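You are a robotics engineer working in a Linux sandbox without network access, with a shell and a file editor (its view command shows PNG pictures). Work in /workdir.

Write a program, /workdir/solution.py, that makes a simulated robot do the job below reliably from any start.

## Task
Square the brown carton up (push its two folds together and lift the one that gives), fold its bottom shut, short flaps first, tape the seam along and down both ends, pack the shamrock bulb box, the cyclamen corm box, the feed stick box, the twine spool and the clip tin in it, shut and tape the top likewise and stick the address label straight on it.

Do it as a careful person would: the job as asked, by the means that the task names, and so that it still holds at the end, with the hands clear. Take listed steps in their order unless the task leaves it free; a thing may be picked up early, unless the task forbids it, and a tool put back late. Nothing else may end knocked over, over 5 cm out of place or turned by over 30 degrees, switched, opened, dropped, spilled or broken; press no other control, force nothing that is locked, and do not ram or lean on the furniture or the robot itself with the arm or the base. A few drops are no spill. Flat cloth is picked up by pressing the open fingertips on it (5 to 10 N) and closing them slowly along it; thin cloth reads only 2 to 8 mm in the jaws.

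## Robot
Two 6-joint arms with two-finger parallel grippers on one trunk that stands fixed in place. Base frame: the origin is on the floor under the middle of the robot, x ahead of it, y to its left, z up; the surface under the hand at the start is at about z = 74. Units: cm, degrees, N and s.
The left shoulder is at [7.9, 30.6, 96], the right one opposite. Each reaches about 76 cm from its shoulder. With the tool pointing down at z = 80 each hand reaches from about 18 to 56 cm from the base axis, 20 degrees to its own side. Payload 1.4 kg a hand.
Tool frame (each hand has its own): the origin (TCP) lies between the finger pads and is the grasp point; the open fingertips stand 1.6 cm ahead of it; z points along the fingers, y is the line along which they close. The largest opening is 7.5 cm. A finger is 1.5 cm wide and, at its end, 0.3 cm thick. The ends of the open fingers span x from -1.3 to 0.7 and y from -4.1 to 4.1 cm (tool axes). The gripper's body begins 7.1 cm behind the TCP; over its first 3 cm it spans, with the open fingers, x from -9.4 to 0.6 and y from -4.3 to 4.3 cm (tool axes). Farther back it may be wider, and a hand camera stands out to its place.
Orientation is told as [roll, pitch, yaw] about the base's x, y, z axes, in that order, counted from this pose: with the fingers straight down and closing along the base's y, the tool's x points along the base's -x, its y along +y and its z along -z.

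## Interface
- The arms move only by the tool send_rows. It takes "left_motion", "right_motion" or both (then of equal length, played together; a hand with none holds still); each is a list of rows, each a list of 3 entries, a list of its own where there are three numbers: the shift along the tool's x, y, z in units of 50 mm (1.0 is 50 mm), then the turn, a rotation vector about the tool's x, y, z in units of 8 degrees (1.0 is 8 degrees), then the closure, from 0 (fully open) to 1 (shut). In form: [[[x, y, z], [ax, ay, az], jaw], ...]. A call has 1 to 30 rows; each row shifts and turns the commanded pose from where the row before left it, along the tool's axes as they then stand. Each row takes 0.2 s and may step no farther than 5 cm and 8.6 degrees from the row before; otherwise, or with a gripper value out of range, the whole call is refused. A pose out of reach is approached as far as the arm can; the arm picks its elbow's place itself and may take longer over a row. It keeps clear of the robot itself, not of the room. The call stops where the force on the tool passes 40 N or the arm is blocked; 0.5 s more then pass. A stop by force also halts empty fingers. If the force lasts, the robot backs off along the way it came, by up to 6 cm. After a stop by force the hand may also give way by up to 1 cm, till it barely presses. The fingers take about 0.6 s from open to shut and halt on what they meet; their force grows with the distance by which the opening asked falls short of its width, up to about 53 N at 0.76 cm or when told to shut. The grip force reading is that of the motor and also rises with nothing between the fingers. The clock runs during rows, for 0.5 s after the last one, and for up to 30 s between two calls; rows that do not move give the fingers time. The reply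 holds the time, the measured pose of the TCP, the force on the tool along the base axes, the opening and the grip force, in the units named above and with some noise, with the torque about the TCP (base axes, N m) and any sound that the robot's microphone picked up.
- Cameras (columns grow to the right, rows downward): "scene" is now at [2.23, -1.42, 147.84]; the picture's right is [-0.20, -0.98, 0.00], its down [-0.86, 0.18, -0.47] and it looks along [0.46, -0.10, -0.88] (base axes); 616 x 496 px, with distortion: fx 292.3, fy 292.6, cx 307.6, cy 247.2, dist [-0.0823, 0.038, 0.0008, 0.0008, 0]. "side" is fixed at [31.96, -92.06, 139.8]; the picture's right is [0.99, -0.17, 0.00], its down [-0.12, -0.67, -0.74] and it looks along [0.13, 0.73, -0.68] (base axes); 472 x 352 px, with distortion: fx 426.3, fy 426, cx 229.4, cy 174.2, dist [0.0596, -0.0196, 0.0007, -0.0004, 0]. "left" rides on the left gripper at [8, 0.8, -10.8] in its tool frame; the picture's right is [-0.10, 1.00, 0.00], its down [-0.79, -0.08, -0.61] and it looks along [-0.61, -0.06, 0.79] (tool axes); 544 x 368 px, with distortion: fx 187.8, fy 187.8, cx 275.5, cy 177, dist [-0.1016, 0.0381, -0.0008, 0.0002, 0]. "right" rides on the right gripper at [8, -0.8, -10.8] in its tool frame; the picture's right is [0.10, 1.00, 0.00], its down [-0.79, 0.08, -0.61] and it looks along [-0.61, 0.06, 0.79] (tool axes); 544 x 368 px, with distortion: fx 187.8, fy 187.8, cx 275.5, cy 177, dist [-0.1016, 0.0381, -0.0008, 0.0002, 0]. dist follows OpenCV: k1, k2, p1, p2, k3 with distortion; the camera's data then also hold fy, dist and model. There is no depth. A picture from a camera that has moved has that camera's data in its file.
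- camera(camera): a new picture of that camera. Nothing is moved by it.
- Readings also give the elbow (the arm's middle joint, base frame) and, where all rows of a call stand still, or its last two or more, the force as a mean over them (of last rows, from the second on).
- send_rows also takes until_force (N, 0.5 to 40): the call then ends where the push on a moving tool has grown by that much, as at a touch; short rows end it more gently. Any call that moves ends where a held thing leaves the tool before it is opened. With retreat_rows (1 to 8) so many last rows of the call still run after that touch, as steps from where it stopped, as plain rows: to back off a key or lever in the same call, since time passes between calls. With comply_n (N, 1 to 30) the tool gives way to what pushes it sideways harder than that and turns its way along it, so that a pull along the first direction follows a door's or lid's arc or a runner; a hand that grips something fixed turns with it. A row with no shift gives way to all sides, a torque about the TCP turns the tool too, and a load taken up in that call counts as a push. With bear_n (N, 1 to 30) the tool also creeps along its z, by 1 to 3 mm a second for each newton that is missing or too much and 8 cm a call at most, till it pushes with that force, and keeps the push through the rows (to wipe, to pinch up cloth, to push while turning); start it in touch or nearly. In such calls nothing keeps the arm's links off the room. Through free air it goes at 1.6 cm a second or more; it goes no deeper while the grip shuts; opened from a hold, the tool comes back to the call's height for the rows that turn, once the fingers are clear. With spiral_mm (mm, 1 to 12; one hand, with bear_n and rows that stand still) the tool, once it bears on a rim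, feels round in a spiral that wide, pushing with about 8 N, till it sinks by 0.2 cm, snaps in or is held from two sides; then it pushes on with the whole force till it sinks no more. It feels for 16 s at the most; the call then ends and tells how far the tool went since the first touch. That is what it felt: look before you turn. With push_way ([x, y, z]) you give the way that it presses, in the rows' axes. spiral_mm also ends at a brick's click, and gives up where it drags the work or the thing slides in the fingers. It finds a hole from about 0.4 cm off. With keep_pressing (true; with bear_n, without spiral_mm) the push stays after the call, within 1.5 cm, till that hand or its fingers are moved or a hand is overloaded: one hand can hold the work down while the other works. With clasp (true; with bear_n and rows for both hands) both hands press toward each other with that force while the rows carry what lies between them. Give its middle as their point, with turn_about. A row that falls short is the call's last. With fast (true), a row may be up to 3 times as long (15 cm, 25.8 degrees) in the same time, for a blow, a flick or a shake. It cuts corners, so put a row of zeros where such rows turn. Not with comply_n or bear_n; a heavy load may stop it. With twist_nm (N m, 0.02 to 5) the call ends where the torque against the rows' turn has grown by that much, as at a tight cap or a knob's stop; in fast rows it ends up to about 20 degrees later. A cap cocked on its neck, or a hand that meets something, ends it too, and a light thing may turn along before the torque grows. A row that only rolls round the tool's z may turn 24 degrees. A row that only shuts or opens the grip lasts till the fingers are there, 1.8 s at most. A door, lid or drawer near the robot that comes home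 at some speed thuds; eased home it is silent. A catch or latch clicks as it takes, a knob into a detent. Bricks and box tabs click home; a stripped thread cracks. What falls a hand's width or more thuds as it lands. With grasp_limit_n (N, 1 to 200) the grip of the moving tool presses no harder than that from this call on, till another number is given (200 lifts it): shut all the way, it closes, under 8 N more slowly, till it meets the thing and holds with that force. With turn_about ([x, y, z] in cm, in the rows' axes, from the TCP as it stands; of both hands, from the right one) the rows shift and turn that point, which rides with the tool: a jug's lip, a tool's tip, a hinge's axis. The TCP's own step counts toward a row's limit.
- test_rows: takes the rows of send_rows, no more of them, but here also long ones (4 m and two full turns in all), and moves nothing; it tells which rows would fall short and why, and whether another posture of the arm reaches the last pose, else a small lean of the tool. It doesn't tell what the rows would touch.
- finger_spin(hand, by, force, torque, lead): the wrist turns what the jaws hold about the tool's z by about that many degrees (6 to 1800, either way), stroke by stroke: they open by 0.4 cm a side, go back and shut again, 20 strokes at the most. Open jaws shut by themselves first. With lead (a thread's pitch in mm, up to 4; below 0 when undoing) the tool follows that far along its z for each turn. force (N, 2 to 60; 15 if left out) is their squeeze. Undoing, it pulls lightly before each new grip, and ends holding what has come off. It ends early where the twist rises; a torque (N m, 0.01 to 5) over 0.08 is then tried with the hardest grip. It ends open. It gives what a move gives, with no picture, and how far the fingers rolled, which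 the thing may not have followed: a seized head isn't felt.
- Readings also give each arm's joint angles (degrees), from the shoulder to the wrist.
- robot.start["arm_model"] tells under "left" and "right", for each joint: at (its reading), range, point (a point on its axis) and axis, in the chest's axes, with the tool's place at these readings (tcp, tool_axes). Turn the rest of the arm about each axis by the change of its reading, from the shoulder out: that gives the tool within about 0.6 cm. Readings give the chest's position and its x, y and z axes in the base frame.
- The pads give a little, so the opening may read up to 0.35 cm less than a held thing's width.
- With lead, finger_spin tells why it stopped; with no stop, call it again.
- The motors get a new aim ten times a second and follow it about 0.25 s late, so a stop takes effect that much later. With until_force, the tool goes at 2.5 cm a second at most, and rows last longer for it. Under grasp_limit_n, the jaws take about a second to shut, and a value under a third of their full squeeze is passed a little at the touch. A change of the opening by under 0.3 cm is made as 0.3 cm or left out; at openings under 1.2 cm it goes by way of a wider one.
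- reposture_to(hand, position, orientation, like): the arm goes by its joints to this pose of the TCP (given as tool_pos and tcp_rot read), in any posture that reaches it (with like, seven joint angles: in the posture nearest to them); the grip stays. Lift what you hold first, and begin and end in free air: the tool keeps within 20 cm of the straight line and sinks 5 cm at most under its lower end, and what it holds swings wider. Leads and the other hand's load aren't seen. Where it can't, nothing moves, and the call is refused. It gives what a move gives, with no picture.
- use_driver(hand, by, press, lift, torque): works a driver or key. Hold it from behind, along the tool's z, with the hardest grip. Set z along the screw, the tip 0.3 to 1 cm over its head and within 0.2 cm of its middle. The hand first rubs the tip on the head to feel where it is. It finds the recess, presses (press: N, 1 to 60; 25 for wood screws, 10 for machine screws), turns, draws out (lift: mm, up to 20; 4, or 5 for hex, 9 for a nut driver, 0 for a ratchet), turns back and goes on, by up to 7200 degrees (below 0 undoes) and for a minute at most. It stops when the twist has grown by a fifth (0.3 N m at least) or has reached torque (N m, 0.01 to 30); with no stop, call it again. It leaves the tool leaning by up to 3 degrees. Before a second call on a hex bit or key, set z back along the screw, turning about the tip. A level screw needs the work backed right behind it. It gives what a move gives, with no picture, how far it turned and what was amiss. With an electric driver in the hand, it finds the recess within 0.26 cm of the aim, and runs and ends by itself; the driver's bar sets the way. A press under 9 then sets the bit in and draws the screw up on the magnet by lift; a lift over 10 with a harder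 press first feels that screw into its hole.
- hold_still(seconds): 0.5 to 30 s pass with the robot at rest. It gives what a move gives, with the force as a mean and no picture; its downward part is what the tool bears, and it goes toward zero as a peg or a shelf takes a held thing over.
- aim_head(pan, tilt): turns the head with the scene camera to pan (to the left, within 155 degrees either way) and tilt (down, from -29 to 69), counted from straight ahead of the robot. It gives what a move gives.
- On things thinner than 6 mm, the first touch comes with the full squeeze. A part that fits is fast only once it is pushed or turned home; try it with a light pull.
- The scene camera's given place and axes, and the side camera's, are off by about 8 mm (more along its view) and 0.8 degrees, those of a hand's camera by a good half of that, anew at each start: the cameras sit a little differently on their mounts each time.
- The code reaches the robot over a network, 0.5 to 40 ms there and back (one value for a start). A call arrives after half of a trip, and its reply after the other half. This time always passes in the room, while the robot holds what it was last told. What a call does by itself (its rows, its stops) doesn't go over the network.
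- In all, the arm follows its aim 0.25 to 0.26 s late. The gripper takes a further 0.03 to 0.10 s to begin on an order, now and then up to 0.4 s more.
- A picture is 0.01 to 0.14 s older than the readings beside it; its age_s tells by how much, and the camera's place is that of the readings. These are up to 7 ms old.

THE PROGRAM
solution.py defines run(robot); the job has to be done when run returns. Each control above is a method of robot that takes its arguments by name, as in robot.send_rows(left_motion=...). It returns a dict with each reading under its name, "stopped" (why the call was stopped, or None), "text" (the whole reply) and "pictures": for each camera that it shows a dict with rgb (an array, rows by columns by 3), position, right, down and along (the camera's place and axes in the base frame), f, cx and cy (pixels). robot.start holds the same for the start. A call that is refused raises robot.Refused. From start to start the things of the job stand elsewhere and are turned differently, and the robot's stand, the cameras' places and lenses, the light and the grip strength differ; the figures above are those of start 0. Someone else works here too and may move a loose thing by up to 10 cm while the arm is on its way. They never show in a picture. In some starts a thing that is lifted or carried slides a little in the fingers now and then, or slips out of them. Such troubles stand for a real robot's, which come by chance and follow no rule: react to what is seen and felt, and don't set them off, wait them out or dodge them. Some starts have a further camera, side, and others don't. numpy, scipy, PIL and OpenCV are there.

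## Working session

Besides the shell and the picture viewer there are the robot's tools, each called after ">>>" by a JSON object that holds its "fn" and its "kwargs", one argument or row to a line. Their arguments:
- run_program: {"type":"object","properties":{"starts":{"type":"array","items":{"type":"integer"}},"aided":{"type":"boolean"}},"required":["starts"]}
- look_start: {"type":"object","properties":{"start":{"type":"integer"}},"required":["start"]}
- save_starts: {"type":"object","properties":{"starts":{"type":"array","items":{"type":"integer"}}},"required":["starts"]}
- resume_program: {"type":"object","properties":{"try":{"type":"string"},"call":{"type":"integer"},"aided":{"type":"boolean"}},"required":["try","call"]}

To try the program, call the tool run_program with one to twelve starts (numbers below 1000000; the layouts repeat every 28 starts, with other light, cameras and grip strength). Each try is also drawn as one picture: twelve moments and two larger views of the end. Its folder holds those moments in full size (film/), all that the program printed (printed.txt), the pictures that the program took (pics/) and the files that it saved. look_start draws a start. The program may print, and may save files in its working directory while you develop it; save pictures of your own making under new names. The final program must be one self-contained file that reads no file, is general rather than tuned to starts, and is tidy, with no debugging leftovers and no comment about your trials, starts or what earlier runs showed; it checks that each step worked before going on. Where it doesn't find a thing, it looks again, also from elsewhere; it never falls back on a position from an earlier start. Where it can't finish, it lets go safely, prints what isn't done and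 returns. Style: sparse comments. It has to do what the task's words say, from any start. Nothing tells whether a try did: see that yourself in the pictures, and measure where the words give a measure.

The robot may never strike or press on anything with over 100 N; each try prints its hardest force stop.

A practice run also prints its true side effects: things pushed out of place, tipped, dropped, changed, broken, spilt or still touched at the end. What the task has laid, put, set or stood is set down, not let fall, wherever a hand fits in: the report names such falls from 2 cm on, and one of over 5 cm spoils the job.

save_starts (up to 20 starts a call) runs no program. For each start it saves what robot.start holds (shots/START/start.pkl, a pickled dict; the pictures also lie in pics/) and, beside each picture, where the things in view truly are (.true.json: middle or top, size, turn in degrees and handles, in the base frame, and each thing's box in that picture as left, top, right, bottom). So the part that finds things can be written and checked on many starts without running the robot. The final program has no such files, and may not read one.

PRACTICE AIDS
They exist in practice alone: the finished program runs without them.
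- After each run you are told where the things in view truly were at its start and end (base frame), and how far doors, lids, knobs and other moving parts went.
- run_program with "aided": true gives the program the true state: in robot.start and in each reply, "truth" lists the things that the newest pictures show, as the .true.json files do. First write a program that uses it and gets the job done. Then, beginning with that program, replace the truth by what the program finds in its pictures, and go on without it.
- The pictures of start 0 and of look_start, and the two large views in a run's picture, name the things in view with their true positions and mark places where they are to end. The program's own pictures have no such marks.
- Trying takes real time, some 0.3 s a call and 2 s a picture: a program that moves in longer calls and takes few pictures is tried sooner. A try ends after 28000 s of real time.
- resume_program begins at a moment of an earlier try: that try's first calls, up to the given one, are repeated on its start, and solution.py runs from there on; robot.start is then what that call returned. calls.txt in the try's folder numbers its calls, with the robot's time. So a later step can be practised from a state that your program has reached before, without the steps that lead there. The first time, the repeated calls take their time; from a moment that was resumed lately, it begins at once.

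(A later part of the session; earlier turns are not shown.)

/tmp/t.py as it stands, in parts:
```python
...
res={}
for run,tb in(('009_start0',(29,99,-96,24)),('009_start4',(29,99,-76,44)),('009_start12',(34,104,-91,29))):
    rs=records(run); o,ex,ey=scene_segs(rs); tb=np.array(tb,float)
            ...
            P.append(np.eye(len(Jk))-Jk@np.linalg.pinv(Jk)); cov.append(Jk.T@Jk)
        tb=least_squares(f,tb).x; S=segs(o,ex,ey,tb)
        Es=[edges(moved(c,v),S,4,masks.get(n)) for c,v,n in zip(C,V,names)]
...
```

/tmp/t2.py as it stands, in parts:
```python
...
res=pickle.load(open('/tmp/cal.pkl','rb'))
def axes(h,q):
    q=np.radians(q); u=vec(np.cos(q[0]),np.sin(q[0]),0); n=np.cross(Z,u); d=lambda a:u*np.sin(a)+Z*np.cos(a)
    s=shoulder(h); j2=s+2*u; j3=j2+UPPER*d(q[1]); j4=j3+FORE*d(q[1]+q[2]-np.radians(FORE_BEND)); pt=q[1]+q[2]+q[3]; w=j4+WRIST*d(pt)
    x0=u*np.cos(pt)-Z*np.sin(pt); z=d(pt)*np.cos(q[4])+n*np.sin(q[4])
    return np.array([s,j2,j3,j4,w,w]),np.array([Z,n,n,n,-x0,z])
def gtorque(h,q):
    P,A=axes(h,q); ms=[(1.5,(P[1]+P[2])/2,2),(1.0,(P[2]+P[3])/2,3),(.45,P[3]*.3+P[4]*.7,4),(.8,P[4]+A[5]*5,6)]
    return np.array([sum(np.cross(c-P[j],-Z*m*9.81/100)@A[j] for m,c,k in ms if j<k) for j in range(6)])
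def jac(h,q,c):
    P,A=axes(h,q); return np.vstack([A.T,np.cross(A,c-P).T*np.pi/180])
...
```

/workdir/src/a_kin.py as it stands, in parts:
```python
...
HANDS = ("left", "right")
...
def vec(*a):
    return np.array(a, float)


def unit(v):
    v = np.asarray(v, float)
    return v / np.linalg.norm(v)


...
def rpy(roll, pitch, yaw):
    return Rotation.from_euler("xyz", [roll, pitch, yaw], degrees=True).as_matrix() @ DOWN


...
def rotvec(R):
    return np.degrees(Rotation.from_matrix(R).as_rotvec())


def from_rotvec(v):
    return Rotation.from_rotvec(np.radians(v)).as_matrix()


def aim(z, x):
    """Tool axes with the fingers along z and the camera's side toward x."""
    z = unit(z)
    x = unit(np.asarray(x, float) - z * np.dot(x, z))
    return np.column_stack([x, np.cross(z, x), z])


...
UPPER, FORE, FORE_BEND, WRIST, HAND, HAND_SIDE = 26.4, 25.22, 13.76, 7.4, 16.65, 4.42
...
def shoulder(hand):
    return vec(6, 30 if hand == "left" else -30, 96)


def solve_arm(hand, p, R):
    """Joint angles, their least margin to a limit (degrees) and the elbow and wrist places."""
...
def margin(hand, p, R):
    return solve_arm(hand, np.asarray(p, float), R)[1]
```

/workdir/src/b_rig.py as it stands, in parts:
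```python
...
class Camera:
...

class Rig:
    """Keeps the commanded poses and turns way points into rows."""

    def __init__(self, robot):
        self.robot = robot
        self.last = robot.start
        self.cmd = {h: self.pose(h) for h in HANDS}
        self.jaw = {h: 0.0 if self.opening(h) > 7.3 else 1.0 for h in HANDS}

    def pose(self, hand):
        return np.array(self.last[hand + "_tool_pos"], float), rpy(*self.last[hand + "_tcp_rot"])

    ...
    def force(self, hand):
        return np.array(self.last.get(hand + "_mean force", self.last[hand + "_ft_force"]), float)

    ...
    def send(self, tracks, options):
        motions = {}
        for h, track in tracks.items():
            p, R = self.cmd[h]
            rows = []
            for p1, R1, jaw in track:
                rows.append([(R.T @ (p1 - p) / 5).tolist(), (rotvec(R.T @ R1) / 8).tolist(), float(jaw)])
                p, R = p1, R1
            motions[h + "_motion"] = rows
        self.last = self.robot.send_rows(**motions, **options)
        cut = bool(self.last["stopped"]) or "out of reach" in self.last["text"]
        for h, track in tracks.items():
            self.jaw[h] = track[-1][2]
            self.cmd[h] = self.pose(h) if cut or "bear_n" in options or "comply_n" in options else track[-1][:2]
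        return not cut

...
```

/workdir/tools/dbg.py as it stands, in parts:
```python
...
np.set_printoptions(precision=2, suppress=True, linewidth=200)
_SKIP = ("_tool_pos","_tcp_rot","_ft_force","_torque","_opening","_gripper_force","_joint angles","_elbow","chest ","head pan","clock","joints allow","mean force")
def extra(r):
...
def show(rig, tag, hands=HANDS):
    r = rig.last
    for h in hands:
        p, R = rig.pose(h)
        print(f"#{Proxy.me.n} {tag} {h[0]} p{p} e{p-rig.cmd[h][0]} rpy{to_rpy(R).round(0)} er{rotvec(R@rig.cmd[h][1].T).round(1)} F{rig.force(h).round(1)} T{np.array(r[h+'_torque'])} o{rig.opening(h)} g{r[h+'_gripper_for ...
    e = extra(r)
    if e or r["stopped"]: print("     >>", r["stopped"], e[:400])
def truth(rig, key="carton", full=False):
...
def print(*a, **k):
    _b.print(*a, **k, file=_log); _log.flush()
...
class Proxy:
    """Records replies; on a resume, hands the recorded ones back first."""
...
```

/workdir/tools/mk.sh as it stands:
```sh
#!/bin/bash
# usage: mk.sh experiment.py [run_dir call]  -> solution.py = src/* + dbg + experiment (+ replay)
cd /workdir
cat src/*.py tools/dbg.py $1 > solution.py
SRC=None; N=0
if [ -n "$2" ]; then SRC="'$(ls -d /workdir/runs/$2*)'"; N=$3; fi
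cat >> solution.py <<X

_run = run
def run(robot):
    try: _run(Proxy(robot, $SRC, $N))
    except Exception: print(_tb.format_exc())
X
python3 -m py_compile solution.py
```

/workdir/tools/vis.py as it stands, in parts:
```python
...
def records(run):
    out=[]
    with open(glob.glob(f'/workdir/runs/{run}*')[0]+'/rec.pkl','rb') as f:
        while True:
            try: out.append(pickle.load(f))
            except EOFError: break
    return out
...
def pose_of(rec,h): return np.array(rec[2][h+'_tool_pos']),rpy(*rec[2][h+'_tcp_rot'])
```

```bash
cd /workdir; sed -i 's/(29,99,-96,24)/(30,100,-95,25)/; s/(29,99,-76,44)/(30,100,-75,45)/; s/(34,104,-91,29)/(35,105,-90,30)/; s/tb=least_squares(f,tb).x; //; s/if run==.009_start0. and k%2: print.*//' /tmp/t.py; python3 /tmp/t.py; cat > /tmp/t3.py <<'E'
__name__='x'
exec(open('/tmp/t2.py').read())
def blocks(h,d):
    q=d['q']; c=d['cam']; J=jac(h,q,c); t=gtorque(h,q); P,A=axes(h,q); R=d['R']
    def tw(ax,pt): return np.r_[ax,np.cross(ax,c-pt)*np.pi/180]
    def tr(ax): return np.r_[0,0,0,ax]
    M=np.zeros((6,6)); M[:3,:3]=R;M[3:,3:]=R
    u=unit(P[1]-P[0]); l=[unit(P[2]-P[1]),unit(P[3]-P[2]),unit(P[4]-P[3])]
    s=np.radians(q)
    return dict(off=J*np.array([1,1.5,2,3,3,3]),mount=M*np.r_[[.4]*3,[.3]*3],
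      base=np.array([tw(X,P[0])*.5,tw(Y,P[0])*.5,tr(X)*.3,tr(Y)*.3,tr(Z)*.3]).T,
      lens=np.array([tr(a) for a in l+[u,A[1]]]).T*.3,
      twist=np.array([tw(u,P[1]),tw(l[0],P[2]),tw(l[1],P[3]),tw(l[2],P[4]),tw(np.cross(A[4],A[5]),P[4]),tw(np.cross(l[0],A[1]),P[2]),tw(np.cross(l[1],A[1]),P[3])]).T*1.0,
      gain=J*(s-np.radians([0,10,100,45,0,0]))*1.0, grav=(J*t)[:,1:5]*.5, sign=(J*np.tanh(t*10))[:,3:5]*.5,
      sin=np.hstack([J*np.sin(s),J*np.cos(s)])*1.0, sin2=np.hstack([J*np.sin(2*s),J*np.cos(2*s)])*.5,
      toolrot=np.array([tw(R[:,i],d['p']) for i in range(3)]).T*2, wrot=np.array([tw(a,d['p']) for a in np.eye(3)]).T*2,
      urot=np.array([tw(a,d['p']) for a in (u,A[1],Z)]).T*2)
for names in ['off mount']+['off mount '+k for k in 'base lens twist gain grav sign sin sin2 toolrot wrot urot'.split()]+['off mount base lens twist','off mount base grav','off mount base lens twist grav']:
    tot=[];ee=[]
    for run,L in res.items():
        for h in HANDS:
            D=[d for d in L if d['h']==h and d['rms']<.5 and len(d['E'])>110 and np.abs(d['v'][3:]).max()<3.5 and np.abs(d['v'][:3]).max()<9]
            A=[np.hstack([blocks(h,d)[k] for k in names.split()]) for d in D]; b=[d['v'] for d in D]
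            W=[np.linalg.cholesky(np.linalg.inv(np.linalg.inv(d['info'])+np.diag([.1]*3+[.07]*3)**2)).T for d in D]
            WA=np.vstack([w@a for w,a in zip(W,A)]);Wb=np.concatenate([w@y for w,y in zip(W,b)]); w=np.ones(len(Wb))
            for it in range(10):
                H=WA.T@(WA*w[:,None])+np.eye(WA.shape[1]); x=np.linalg.solve(H,WA.T@(w*Wb)); r=WA@x-Wb; w=1/np.sqrt(1+r*r)
            tot.append((np.sqrt(1+r*r)-1).sum()+x@x/2+.5*np.linalg.slogdet(H)[1]); ee+=[a@x-y for a,y in zip(A,b)]
    print('%-32s'%names,np.round(tot),round(sum(tot)),np.median(np.abs(ee),0))
E
python3 /tmp/t3.py
```

```text
009_start0 [ 30. 100. -95.  25.]
scene [-0.49  0.43 -0.44 -0.46 -0.18 -0.1 ] [0.08 0.11 0.09 0.17 0.14 0.14]
scene [-0.36  0.25 -0.26 -0.98 -0.56 -0.2 ] [0.06 0.1  0.09 0.17 0.12 0.13]
009_start4 [ 30. 100. -75.  45.]
scene [ 0.15 -0.03 -0.18 -0.3   1.25  0.25] [0.08 0.11 0.09 0.15 0.15 0.14]
scene [ 0.21 -0.07 -0.18 -0.35  1.15  0.18] [0.06 0.1  0.09 0.14 0.13 0.12]
009_start12 [ 35. 105. -90.  30.]
scene [-0.11  0.22 -0.06  0.01 -0.19 -1.18] [0.09 0.11 0.1  0.17 0.16 0.15]
scene [-0.08  0.24 -0.06  0.08 -0.23 -1.17] [0.06 0.1  0.1  0.16 0.13 0.14]
off mount                        [135. 361. 130. 145. 132. 252.] 1155 [0.22 0.14 0.21 0.21 0.25 0.18]
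off mount base                   [124. 131. 105. 130. 109. 154.] 754 [0.11 0.13 0.19 0.11 0.16 0.14]
off mount lens                   [130. 279. 130. 140. 134. 214.] 1026 [0.16 0.16 0.22 0.16 0.24 0.13]
off mount twist                  [144. 365. 132. 159. 140. 261.] 1202 [0.2  0.15 0.2  0.18 0.22 0.18]
off mount gain                   [137. 306. 136. 151. 141. 237.] 1107 [0.14 0.16 0.24 0.18 0.25 0.16]
off mount grav                   [127. 327. 130. 142. 130. 237.] 1092 [0.16 0.16 0.2  0.18 0.26 0.17]
off mount sign                   [130. 346. 131. 149. 133. 256.] 1145 [0.21 0.14 0.22 0.21 0.25 0.17]
off mount sin                    [141. 308. 138. 159. 145. 243.] 1134 [0.16 0.17 0.23 0.17 0.27 0.16]
off mount sin2                   [142. 310. 140. 159. 146. 244.] 1141 [0.17 0.18 0.24 0.19 0.26 0.16]
off mount toolrot                [138. 364. 132. 148. 135. 255.] 1172 [0.22 0.14 0.21 0.2  0.25 0.18]
off mount wrot                   [121. 330. 111. 154. 126. 248.] 1090 [0.11 0.11 0.22 0.22 0.25 0.18]
off mount urot                   [128. 310. 130. 143. 137. 239.] 1087 [0.16 0.17 0.19 0.17 0.23 0.16]
off mount base lens twist        [135. 143. 114. 140. 118. 166.] 816 [0.1  0.13 0.17 0.1  0.13 0.13]
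off mount base grav              [119. 137. 100. 131. 106. 155.] 748 [0.09 0.13 0.19 0.11 0.15 0.14]
off mount base lens twist grav   [135. 143. 112. 143. 119. 167.] 819 [0.08 0.12 0.16 0.09 0.11 0.14]
```

```bash
cd /workdir; cat >> src/a_kin.py <<'E'


def chain(hand, q):
    """Points on the joint axes, the axes, and the tool's pose."""
    q = np.radians(q)
    u, n = vec(np.cos(q[0]), np.sin(q[0]), 0), vec(-np.sin(q[0]), np.cos(q[0]), 0)
    pitch = q[1] + q[2] + q[3]
    upper, fore, wrist = (u * np.sin(a) + Z * np.cos(a) for a in (q[1], q[1] + q[2] - np.radians(FORE_BEND), pitch))
    points = shoulder(hand) + np.cumsum([0 * u, 2 * u, UPPER * upper, FORE * fore, WRIST * wrist, 0 * u], 0)
    x0 = u * np.cos(pitch) - Z * np.sin(pitch)
    z = wrist * np.cos(q[4]) + n * np.sin(q[4])
    y0 = n * np.cos(q[4]) - wrist * np.sin(q[4])
    x, y = x0 * np.cos(q[5]) + y0 * np.sin(q[5]), y0 * np.cos(q[5]) - x0 * np.sin(q[5])
    return points, np.array([Z, n, n, n, -x0, z]), points[4] + HAND_SIDE * x + HAND * z, np.column_stack([x, y, z])


def joint_torques(hand, q, point, force):
    points, axes, _, _ = chain(hand, q)
    return (np.cross(point - points, force) * axes).sum(1) / 100
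E
cat > /tmp/t4.py <<'E'
__name__='x'
exec(open('/tmp/t2.py').read())
# stiffness
for run in('008','009_start0'):
    rs=records(run); cmd={h:pose_of(rs[0],h) for h in HANDS}; Dq=[];Tq=[]
    for r in rs[1:]:
        if r[0]!='send_rows': continue
        for h in HANDS:
            if h+'_motion' not in r[1]: continue
            p,R=cmd[h]
            for a,b,_ in r[1][h+'_motion']: p=p+R@a*5; R=R@from_rotvec(np.array(b)*8)
            cmd[h]=p,R; pm,Rm=pose_of(r,h); q=solve_arm(h,pm,Rm)[0]; assert np.abs(chain(h,q)[2]-pm).max()<1e-6
            Dq.append(q-solve_arm(h,p,R)[0]); Tq.append(joint_torques(h,q,pm,np.array(r[2][h+'_ft_force']))+chain(h,q)[1]@r[2][h+'_torque'])
    Dq=np.array(Dq);Tq=np.array(Tq)
    if run=='008': print(np.hstack([Dq,Tq]))
    print('deg/Nm',(Dq*Tq).sum(0)/(Tq*Tq).sum(0),'rms dq',Dq.std(0),'rms tq',Tq.std(0))
exec(open('/tmp/t3.py').read().split('for names')[0])
out={}
for run,L in res.items():
    for h in HANDS:
        D=[d for d in L if d['h']==h and d['rms']<.5 and len(d['E'])>110 and np.abs(d['v'][3:]).max()<3.5 and np.abs(d['v'][:3]).max()<9]
        def bl(d):
            B=blocks(h,d); return np.hstack([B['off'],B['base'][:,2:]*4,B['mount']])
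        sc=np.r_[1,1.5,2,3,3,3,1.2,1.2,1.2,[.4]*3,[.3]*3]
        A=[bl(d) for d in D]; b=[d['v'] for d in D]
        W=[np.linalg.cholesky(np.linalg.inv(np.linalg.inv(d['info'])+np.diag([.1]*3+[.07]*3)**2)).T for d in D]
        s=least_squares(lambda x:np.r_[np.concatenate([w@(a@x-y) for a,y,w in zip(A,b,W)]),x],np.zeros(15),loss='soft_l1')
        print(run,h,round(s.cost),s.x*sc); out[run[9:]+h]=(s.x*sc).round(2).tolist()
open('tools/devcal.py','w').write('DEVCAL='+repr(out)+'\n')
E
python3 /tmp/t4.py
```

```text
[[  0.32  -0.54   0.23   0.61  -0.11   0.19   0.73   0.14   1.16   0.8    0.28   0.15]
 [  0.44  -0.9    1.41  -1.14  -0.44   0.48   1.31   0.6    1.75   1.42   0.45   0.3 ]
 [ -0.17  -0.41   0.29  -0.09   0.28  -0.23   0.96  -0.     0.99   0.97   0.46   0.23]
 [ -0.09  -0.27  -0.14  -0.11  -0.31  -0.73   0.17   0.49   0.88   0.7   -0.06   0.05]
 [ -0.02   2.2    0.84   2.61  -1.38  -0.29  -0.34   2.13   0.75  -0.06  -0.51  -0.15]
 [  0.02   1.12   1.14   3.72  -1.54  -0.11  -0.27   1.23   0.61  -0.14  -0.43  -0.16]
 [  0.09   0.99   0.82   6.72  -0.54  -0.64   0.45   1.85   2.96   1.44   0.15  -0.04]
 [  1.31   0.73   0.55   4.51  -1.43  -0.35  -0.22   1.15   2.39   1.39  -0.15  -0.02]
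 [ -1.03   1.08   0.9    7.07   1.26   0.08   0.11   0.25   0.37   0.39   0.13  -0.26]
 [  1.29  -4.7    8.56 -11.39  -3.45   5.85   0.4    0.41   1.02   0.56  -0.31  -0.22]]
deg/Nm [ 0.21  0.54  0.75  1.21  2.41 -3.5 ] rms dq [0.66 1.79 2.41 5.02 1.21 1.84] rms tq [0.52 0.7  0.79 0.55 0.33 0.18]
deg/Nm [ 1.34  3.11 -2.49  1.2  -4.62 12.28] rms dq [17.43  8.94 11.47  7.22  8.52  6.1 ] rms tq [0.47 0.57 1.13 0.78 0.17 0.12]
009_start0 left 92 [ 0.74 -0.14 -0.08  0.13 -1.18  4.66 -0.1  -0.38 -0.66  0.1  -0.16  0.04  0.49  0.04 -0.48]
009_start0 right 140 [-0.24 -0.09 -0.05  3.21  1.09  4.21  1.4  -0.38 -0.34 -0.04 -0.31  0.    0.4   0.1  -0.29]
009_start4 left 92 [-1.22 -0.39  0.07  1.1   3.86 -0.97  0.28 -0.12 -0.31 -0.18 -0.82 -0.04 -0.33  0.07 -0.45]
009_start4 right 85 [-0.16 -0.09 -0.21 -0.3   0.35  1.21 -0.42 -0.2  -0.02 -0.04 -0.39 -0.05  0.31  0.21 -0.36]
009_start12 left 77 [-0.15  0.29  0.38  1.8   0.25 -2.92  0.84  0.2  -0.23  0.31 -0.22  0.02 -0.13 -0.16  0.46]
009_start12 right 124 [-0.46  0.   -0.1  -2.02  1.99 -1.82 -0.99 -0.22  0.06 -0.08 -0.42  0.06  0.33 -0.37 -0.92]
```

```bash
cd /workdir; python3 - <<'E'
s=open('src/b_rig.py').read()
s=s[:s.index('class Rig:')]+'''GIVE = np.degrees(1 / vec(80, 80, 80, 10, 10, 10))


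class Arm:
    """One arm's errors (joint zeros, base shift, camera mount) and the load that bends it."""

    def __init__(self, hand):
        self.hand = hand
        self.errors = np.zeros(15)
        self.loads = {}

    def true_pose(self, p, R, errors=None):
        errors = self.errors if errors is None else errors
        _, _, p, R = chain(self.hand, solve_arm(self.hand, p, R)[0] + errors[:6])
        return p + errors[6:9], R

    def joints(self, p, R):
        return solve_arm(self.hand, p - self.errors[6:9], R)[0]

    def command(self, p, R, push):
        """The pose to ask for so that the tool comes to p, R, pushing with (force, point in the tool)."""
        q = self.joints(p, R)
        torque = np.zeros(6)
        for force, point in list(self.loads.values()) + [(-push[0], push[1])]:
            torque += joint_torques(self.hand, q, p - self.errors[6:9] + R @ point, force)
        return chain(self.hand, q - self.errors[:6] - GIVE * torque)[2:]


NO_PUSH = (np.zeros(3), np.zeros(3))


class Rig:
    """Turns way points in true coordinates into rows."""

    def __init__(self, robot):
        self.robot = robot
        self.last = robot.start
        self.arms = {h: Arm(h) for h in HANDS}
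        self.head_error = np.zeros(6)
        self.cmd = {h: self.reading(h) for h in HANDS}
        self.goal = {}
        for h in HANDS:
            self.sync(h, 0.0)

    def sync(self, hand, jaw=None):
        self.goal[hand] = [*self.pose(hand), self.goal[hand][2] if jaw is None else jaw, NO_PUSH]

    def reading(self, hand):
        return np.array(self.last[hand + "_tool_pos"], float), rpy(*self.last[hand + "_tcp_rot"])

    def pose(self, hand):
        return self.arms[hand].true_pose(*self.reading(hand))

    def opening(self, hand):
        return self.last[hand + "_opening"]

    def force(self, hand):
        return np.array(self.last.get(hand + "_mean force", self.last[hand + "_ft_force"]), float)

    def look(self, name):
        cam = Camera(self.robot.camera(camera=name)["pictures"][name])
        cam.name, cam.given = name, (cam.pos, cam.R)
        cam.reading = self.reading(name) if name in HANDS else None
        return self.place(cam)

    def place(self, cam, errors=None):
        pos, R = cam.given
        if cam.name in HANDS:
            errors = self.arms[cam.name].errors if errors is None else errors
            p0, R0 = cam.reading
            p1, R1 = self.arms[cam.name].true_pose(p0, R0, errors)
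            cam.pos = p1 + R1 @ (R0.T @ (pos - p0) + errors[12:])
            cam.R = R1 @ from_rotvec(errors[9:12]) @ R0.T @ R
        elif cam.name == "scene":
            errors = self.head_error if errors is None else errors
            cam.pos, cam.R = pos + R @ errors[3:], R @ from_rotvec(errors[:3])
        return cam

    def wait(self, seconds):
        self.last = self.robot.hold_still(seconds=seconds)

    def head(self, pan, tilt):
        self.last = self.robot.aim_head(pan=float(pan), tilt=float(tilt))

    def follow(self, paths, step=3.0, spin=7.0, **options):
        """paths: for each hand a list of (position, axes, jaw, push); None keeps the value before."""
        now = {h: self.goal[h] for h in paths}
        tracks = {h: [] for h in paths}
        for i in range(max(map(len, paths.values()))):
            goal, count = {}, 1
            for h, path in paths.items():
                given = (tuple(path[i]) if i < len(path) else ()) + (None,) * 4
                goal[h] = [now[h][k] if given[k] is None else given[k] for k in range(4)]
                far = np.linalg.norm(goal[h][0] - now[h][0]) / step
                round_ = np.linalg.norm(rotvec(now[h][1].T @ goal[h][1])) / spin
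                count = max(count, int(np.ceil(max(far, round_) - 1e-6)))
            for h in paths:
                (p0, R0, _, f0), (p1, R1, jaw, f1) = now[h], goal[h]
                twist = rotvec(R0.T @ R1)
                for s in np.arange(1, count + 1) / count:
                    push = (f0[0] + (f1[0] - f0[0]) * s, f1[1] if f1[0].any() else f0[1])
                    tracks[h].append([p0 + (p1 - p0) * s, R0 @ from_rotvec(twist * s), jaw, push])
                now[h] = goal[h]
        return self.play(tracks, options)

    def play(self, tracks, options):
        rows = {h: [] for h in tracks}
        at = {h: self.cmd[h] for h in tracks}
        for i in range(len(next(iter(tracks.values())))):
            to = {h: self.arms[h].command(t[i][0], t[i][1], t[i][3]) for h, t in tracks.items()}
            twist = {h: rotvec(at[h][1].T @ to[h][1]) for h in tracks}
            count = int(max(max(np.linalg.norm(to[h][0] - at[h][0]) / 4.9, np.linalg.norm(twist[h]) / 8.4) for h in tracks)) + 1
            for h in tracks:
                shift = (to[h][0] - at[h][0]) / count
                for k in range(count):
                    R = at[h][1] @ from_rotvec(twist[h] * k / count)
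                    rows[h].append([(R.T @ shift / 5).tolist(), (twist[h] / count / 8).tolist(), float(tracks[h][i][2])])
            at = to
        total = len(next(iter(rows.values())))
        chunk = int(np.ceil(total / np.ceil(total / 30)))
        for i in range(0, total, chunk):
            self.last = self.robot.send_rows(**{h + "_motion": r[i:i + chunk] for h, r in rows.items()}, **options)
            if self.last["stopped"] or "out of reach" in self.last["text"]:
                for h in tracks:
                    self.cmd[h] = self.reading(h)
                    self.sync(h, rows[h][i:i + chunk][-1][2])
                return False
        for h in tracks:
            self.cmd[h], self.goal[h] = at[h], tracks[h][-1]
        return True

    def move(self, hand, p=None, R=None, jaw=None, push=None, **options):
        return self.follow({hand: [(p, R, jaw, push)]}, **options)
'''
open('src/b_rig.py','w').write(s)
s=open('tools/dbg.py').read()
s=s.replace("e{p-rig.cmd[h][0]}","e{(p-rig.goal[h][0]).round(1)}").replace("R@rig.cmd[h][1].T","R@rig.goal[h][1].T").replace(" T{np.array(r[h+'_torque'])}"," m{margin(h,*rig.reading(h)):.0f}").replace("p{p} ","p{p.round(1)} ").replace(" g{r[h+'_gripper_force']}","").replace('"mean force")','"mean force","stops so far")')
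s+='''
def devcal(rig,start):
    for h in HANDS: rig.arms[h].errors=np.array(DEVCAL[f"{start}{h}"]); rig.sync(h)
def T(name):
    for t in Proxy.me.newest.get("truth", []):
        if t["name"]==name: return t
'''
open('tools/dbg.py','w').write(s)
E
sed -i 's#tools/dbg.py \$1#tools/devcal.py tools/dbg.py $1#' tools/mk.sh
cat > exp/e6.py <<'E'
def run(robot):
    rig=Rig(robot); devcal(rig,4)
    t=T('brown carton inside'); a=np.radians(t['yaw']); ex=vec(np.cos(a),np.sin(a),0); ey=np.cross(Z,ex); o=vec(*t['top'][:2],74)+ey*4.5
    def pics(): rig.look('scene'); rig.look('side'); truth(rig)
    rig.head(-10,52)
    RL=aim(ex*.5-Z+ey*.3,-ey); RR=aim(-ex*.45-Z+ey*.3,-ey)
    def tip(s,z,R): return o+ex*s+Z*z-R[:,2]*1.6
    print(margin('left',tip(-13,0,RL),RL),margin('right',tip(30,0,RR),RR))
    rig.follow({'left':[(tip(-13.5,12,RL),RL,1)],'right':[(tip(30.5,12,RR),RR,1)]})
    rig.follow({'left':[(tip(-13.5,-.2,RL),RL,1)],'right':[(tip(30.5,-.2,RR),RR,1)]},step=2);show(rig,'down')
    rig.follow({'left':[(tip(-11.5,-.2,RL),RL,1)],'right':[(tip(28,0,RR),RR,1)]},step=.5);show(rig,'in');pics()
    for ang in(10,25,45,70,90,110):
        a=np.radians(ang)
        rig.follow({'right':[(tip(12+16*np.cos(a),16*np.sin(a)-.3,RR),RR,1)]},step=.7);show(rig,f'a{ang}');pics()
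    rig.move('right',rig.goal['right'][0]+ex*12+Z*4,step=1);pics()
    rig.move('left',rig.goal['left'][0]-ex*3+Z*12,step=2);rig.wait(5);pics()
E
tools/mk.sh exp/e6.py
```

```text
(no output)
```

>>> {"fn": "run_program", "kwargs": {
  "starts": [4],
  "aided": true
}}

```text
start 4: the program ran to its end; ended at 32 s after 31 calls; force stops 0; side effects: none; picture: runs/010_start4/film.png
truly, at the start (base frame, cm): brown carton middle [49.5, -6.5, 74.2], turned -90.0 degrees; shamrock bulb box middle [50.2, 33.1, 76.0], turned 86.0 degrees; brown carton inside top [45.0, -6.5, 82.8], turned -90.0 degrees; cyclamen corm box middle [58.4, 27.0, 76.0], turned 121.0 degrees; feed stick box middle [41.2, 25.3, 75.2], turned 130.0 degrees; twine spool middle [69.4, 27.5, 75.9], turned 145.0 degrees; clip tin middle [39.6, 13.8, 75.5], turned -174.0 degrees; address label middle [59.0, 14.0, 81.5], turned -90.0 degrees; brown carton front bottom flap middle [40.1, -6.5, 74.2], turned to 0.0 degrees (shut 90.0, open 0.0); brown carton left bottom flap middle [40.5, -3.0, 74.9], turned to 0.0 degrees (shut 90.0, open 0.0); brown carton back bottom flap middle [40.1, -23.5, 75.2], turned to 0.0 degrees (shut 90.0, open 0.0); brown carton left wall middle [49.5, -3.0, 74.9], turned to 2.0 degrees (shut 90.0, open 0.0); brown carton right bottom flap middle [40.5, -27.0, 74.5], turned to -0.0 degrees (shut 90.0, open 0.0); brown carton back wall middle [49.5, -23.5, 75.2], turned to 178.0 degrees (shut 90.0, open 0.0); spider plantlet middle [49.9, 73.3, 79.8], turned 90.0 degrees; brown carton right wall middle [49.5, -27.0, 74.5], turned to 2.0 degrees (shut 90.0, open 0.0)
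truly, at the end (base frame, cm): brown carton middle [49.5, -5.7, 74.2], turned -91.0 degrees; shamrock bulb box middle [50.2, 33.1, 76.0], turned 86.0 degrees; brown carton inside top [45.1, -5.7, 82.8], turned -91.0 degrees; cyclamen corm box middle [58.4, 27.0, 76.0], turned 121.0 degrees; feed stick box middle [41.2, 25.3, 75.2], turned 130.0 degrees; twine spool middle [69.4, 27.5, 75.9], turned 145.0 degrees; clip tin middle [39.6, 13.8, 75.5], turned -174.0 degrees; address label middle [59.0, 14.0, 81.5], turned -90.0 degrees; brown carton left wall middle [49.6, -2.2, 74.9], turned to 2.0 degrees (shut 90.0, open 0.0); label feeder middle [61.6, 14.0, 77.7], turned -90.0 degrees; brown carton left bottom flap middle [40.6, -2.1, 74.9], turned to 0.0 degrees (shut 90.0, open 0.0); brown carton left top flap middle [58.6, -2.3, 74.9], turned to 0.0 degrees (shut 90.0, open 0.0); brown carton back wall middle [49.3, -22.7, 75.2], turned to 178.0 degrees (shut 90.0, open 0.0); brown carton right wall middle [49.3, -26.2, 74.5], turned to 2.0 degrees (shut 90.0, open 0.0); brown carton front bottom flap middle [40.2, -5.6, 74.2], turned to 0.0 degrees (shut 90.0, open 0.0); brown carton back bottom flap middle [39.9, -22.6, 75.2], turned to 0.0 degrees (shut 90.0, open 0.0)
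truly, parts that move: brown carton front bottom flap turns from 90 (shut) to 0 (open) degrees: 0 at the start, 0 to 0 on the way, 0 at the end; brown carton left bottom flap turns from 90 (shut) to 0 (open) degrees: 0 at the start, 0 to 0 on the way, 0 at the end; brown carton back bottom flap turns from 90 (shut) to 0 (open) degrees: 0 at the start, 0 to 0 on the way, 0 at the end; brown carton left wall turns from 90 (shut) to 0 (open) degrees: 2 at the start, 2 to 2 on the way, 2 at the end; brown carton right bottom flap turns from 90 (shut) to 0 (open) degrees: -0 at the start, -0 to -0 on the way, -0 at the end; brown carton back wall turns from 90 (shut) to 0 (open) degrees: 178 at the start, 178 to 178 on the way, 178 at the end; brown carton right wall turns from 90 (shut) to 0 (open) degrees: 2 at the start, 2 to 2 on the way, 2 at the end; brown carton right top flap turns from 90 (shut) to 0 (open) degrees: -0 at the start, -0 to -0 on the way, -0 at the end
```

```bash
cd /workdir; ls; ls src exp tools runs; cat src/a_kin.py
```

```text
__pycache__
exp
pics
runs
shots
solution.py
src
start0
tools
v
exp:
e1.py
e2.py
e3.py
e4.py
e5.py
e6.py

runs:
003_start0
004_start0
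005_start0
006_start0
007_start0
008_start0
009_start0
009_start12
009_start4
010_start4

src:
a_kin.py
b_rig.py

tools:
cal.py
dbg.py
devcal.py
ls_starts.py
mk.sh
mont.py
vis.py
import numpy as np
import cv2
from scipy.optimize import least_squares
from scipy.spatial.transform import Rotation

HANDS = ("left", "right")
X, Y, Z = np.eye(3)
DOWN = np.diag([-1.0, 1.0, -1.0])


def vec(*a):
    return np.array(a, float)


def unit(v):
    v = np.asarray(v, float)
    return v / np.linalg.norm(v)


def turn(axis, degrees):
    return Rotation.from_rotvec(unit(axis) * np.radians(degrees)).as_matrix()


def rpy(roll, pitch, yaw):
    return Rotation.from_euler("xyz", [roll, pitch, yaw], degrees=True).as_matrix() @ DOWN


def to_rpy(R):
    return Rotation.from_matrix(R @ DOWN).as_euler("xyz", degrees=True)


def rotvec(R):
    return np.degrees(Rotation.from_matrix(R).as_rotvec())


def from_rotvec(v):
    return Rotation.from_rotvec(np.radians(v)).as_matrix()


def aim(z, x):
    """Tool axes with the fingers along z and the camera's side toward x."""
    z = unit(z)
    x = unit(np.asarray(x, float) - z * np.dot(x, z))
    return np.column_stack([x, np.cross(z, x), z])


def wrap(a, period=360.0):
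    return (a + period / 2) % period - period / 2


# Arm: base yaw, three parallel pitch joints, a side bend and a roll.
UPPER, FORE, FORE_BEND, WRIST, HAND, HAND_SIDE = 26.4, 25.22, 13.76, 7.4, 16.65, 4.42
LIMITS = np.array([[-148, 173], [-88, 118], [2, 175], [-88, 88], [-88, 88], [-118, 118]], float)


def shoulder(hand):
    return vec(6, 30 if hand == "left" else -30, 96)


def solve_arm(hand, p, R):
    """Joint angles, their least margin to a limit (degrees) and the elbow and wrist places."""
    w = p - R @ vec(HAND_SIDE, 0, HAND) - shoulder(hand)
    q1 = np.arctan2(w[1], w[0])
    u, n = vec(np.cos(q1), np.sin(q1), 0), vec(-np.sin(q1), np.cos(q1), 0)
    z = R[:, 2]
    pitch = np.arctan2(z @ u, z[2]) % (2 * np.pi)
    q5 = np.arcsin(np.clip(z @ n, -1, 1))
    x0 = u * np.cos(pitch) - Z * np.sin(pitch)
    q6 = np.arctan2(R[:, 0] @ np.cross(z, x0), R[:, 0] @ x0)
    r, h = w @ u - WRIST * np.sin(pitch) - 2.0, w[2] - WRIST * np.cos(pitch)
    d = np.hypot(r, h)
    c = (d * d - UPPER**2 - FORE**2) / (2 * UPPER * FORE)
    bend = np.arccos(np.clip(c, -1, 1))
    q2 = np.arctan2(r, h) - np.arctan2(FORE * np.sin(bend), UPPER + FORE * np.cos(bend))
    q = np.degrees([q1, q2, bend, 0, q5, q6])
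    q[2] += FORE_BEND
    q[3] = wrap(np.degrees(pitch) - q[1] - q[2])
    low, high = q - LIMITS[:, 0], LIMITS[:, 1] - q
    low[0] = high[0] = 140 - abs(q[0])
    low[2] = np.degrees(bend) - 10 if c < 1 else -10 - 100 * (c - 1)
    elbow = shoulder(hand) + u * (2 + UPPER * np.sin(q2)) + Z * UPPER * np.cos(q2)
    return q, min(low.min(), high.min()), elbow, shoulder(hand) + u * (r + 2) + Z * h


def margin(hand, p, R):
    return solve_arm(hand, np.asarray(p, float), R)[1]


def chain(hand, q):
    """Points on the joint axes, the axes, and the tool's pose."""
    q = np.radians(q)
    u, n = vec(np.cos(q[0]), np.sin(q[0]), 0), vec(-np.sin(q[0]), np.cos(q[0]), 0)
    pitch = q[1] + q[2] + q[3]
    upper, fore, wrist = (u * np.sin(a) + Z * np.cos(a) for a in (q[1], q[1] + q[2] - np.radians(FORE_BEND), pitch))
    points = shoulder(hand) + np.cumsum([0 * u, 2 * u, UPPER * upper, FORE * fore, WRIST * wrist, 0 * u], 0)
    x0 = u * np.cos(pitch) - Z * np.sin(pitch)
    z = wrist * np.cos(q[4]) + n * np.sin(q[4])
    y0 = n * np.cos(q[4]) - wrist * np.sin(q[4])
    x, y = x0 * np.cos(q[5]) + y0 * np.sin(q[5]), y0 * np.cos(q[5]) - x0 * np.sin(q[5])
    return points, np.array([Z, n, n, n, -x0, z]), points[4] + HAND_SIDE * x + HAND * z, np.column_stack([x, y, z])


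def joint_torques(hand, q, point, force):
    points, axes, _, _ = chain(hand, q)
    return (np.cross(point - points, force) * axes).sum(1) / 100
```

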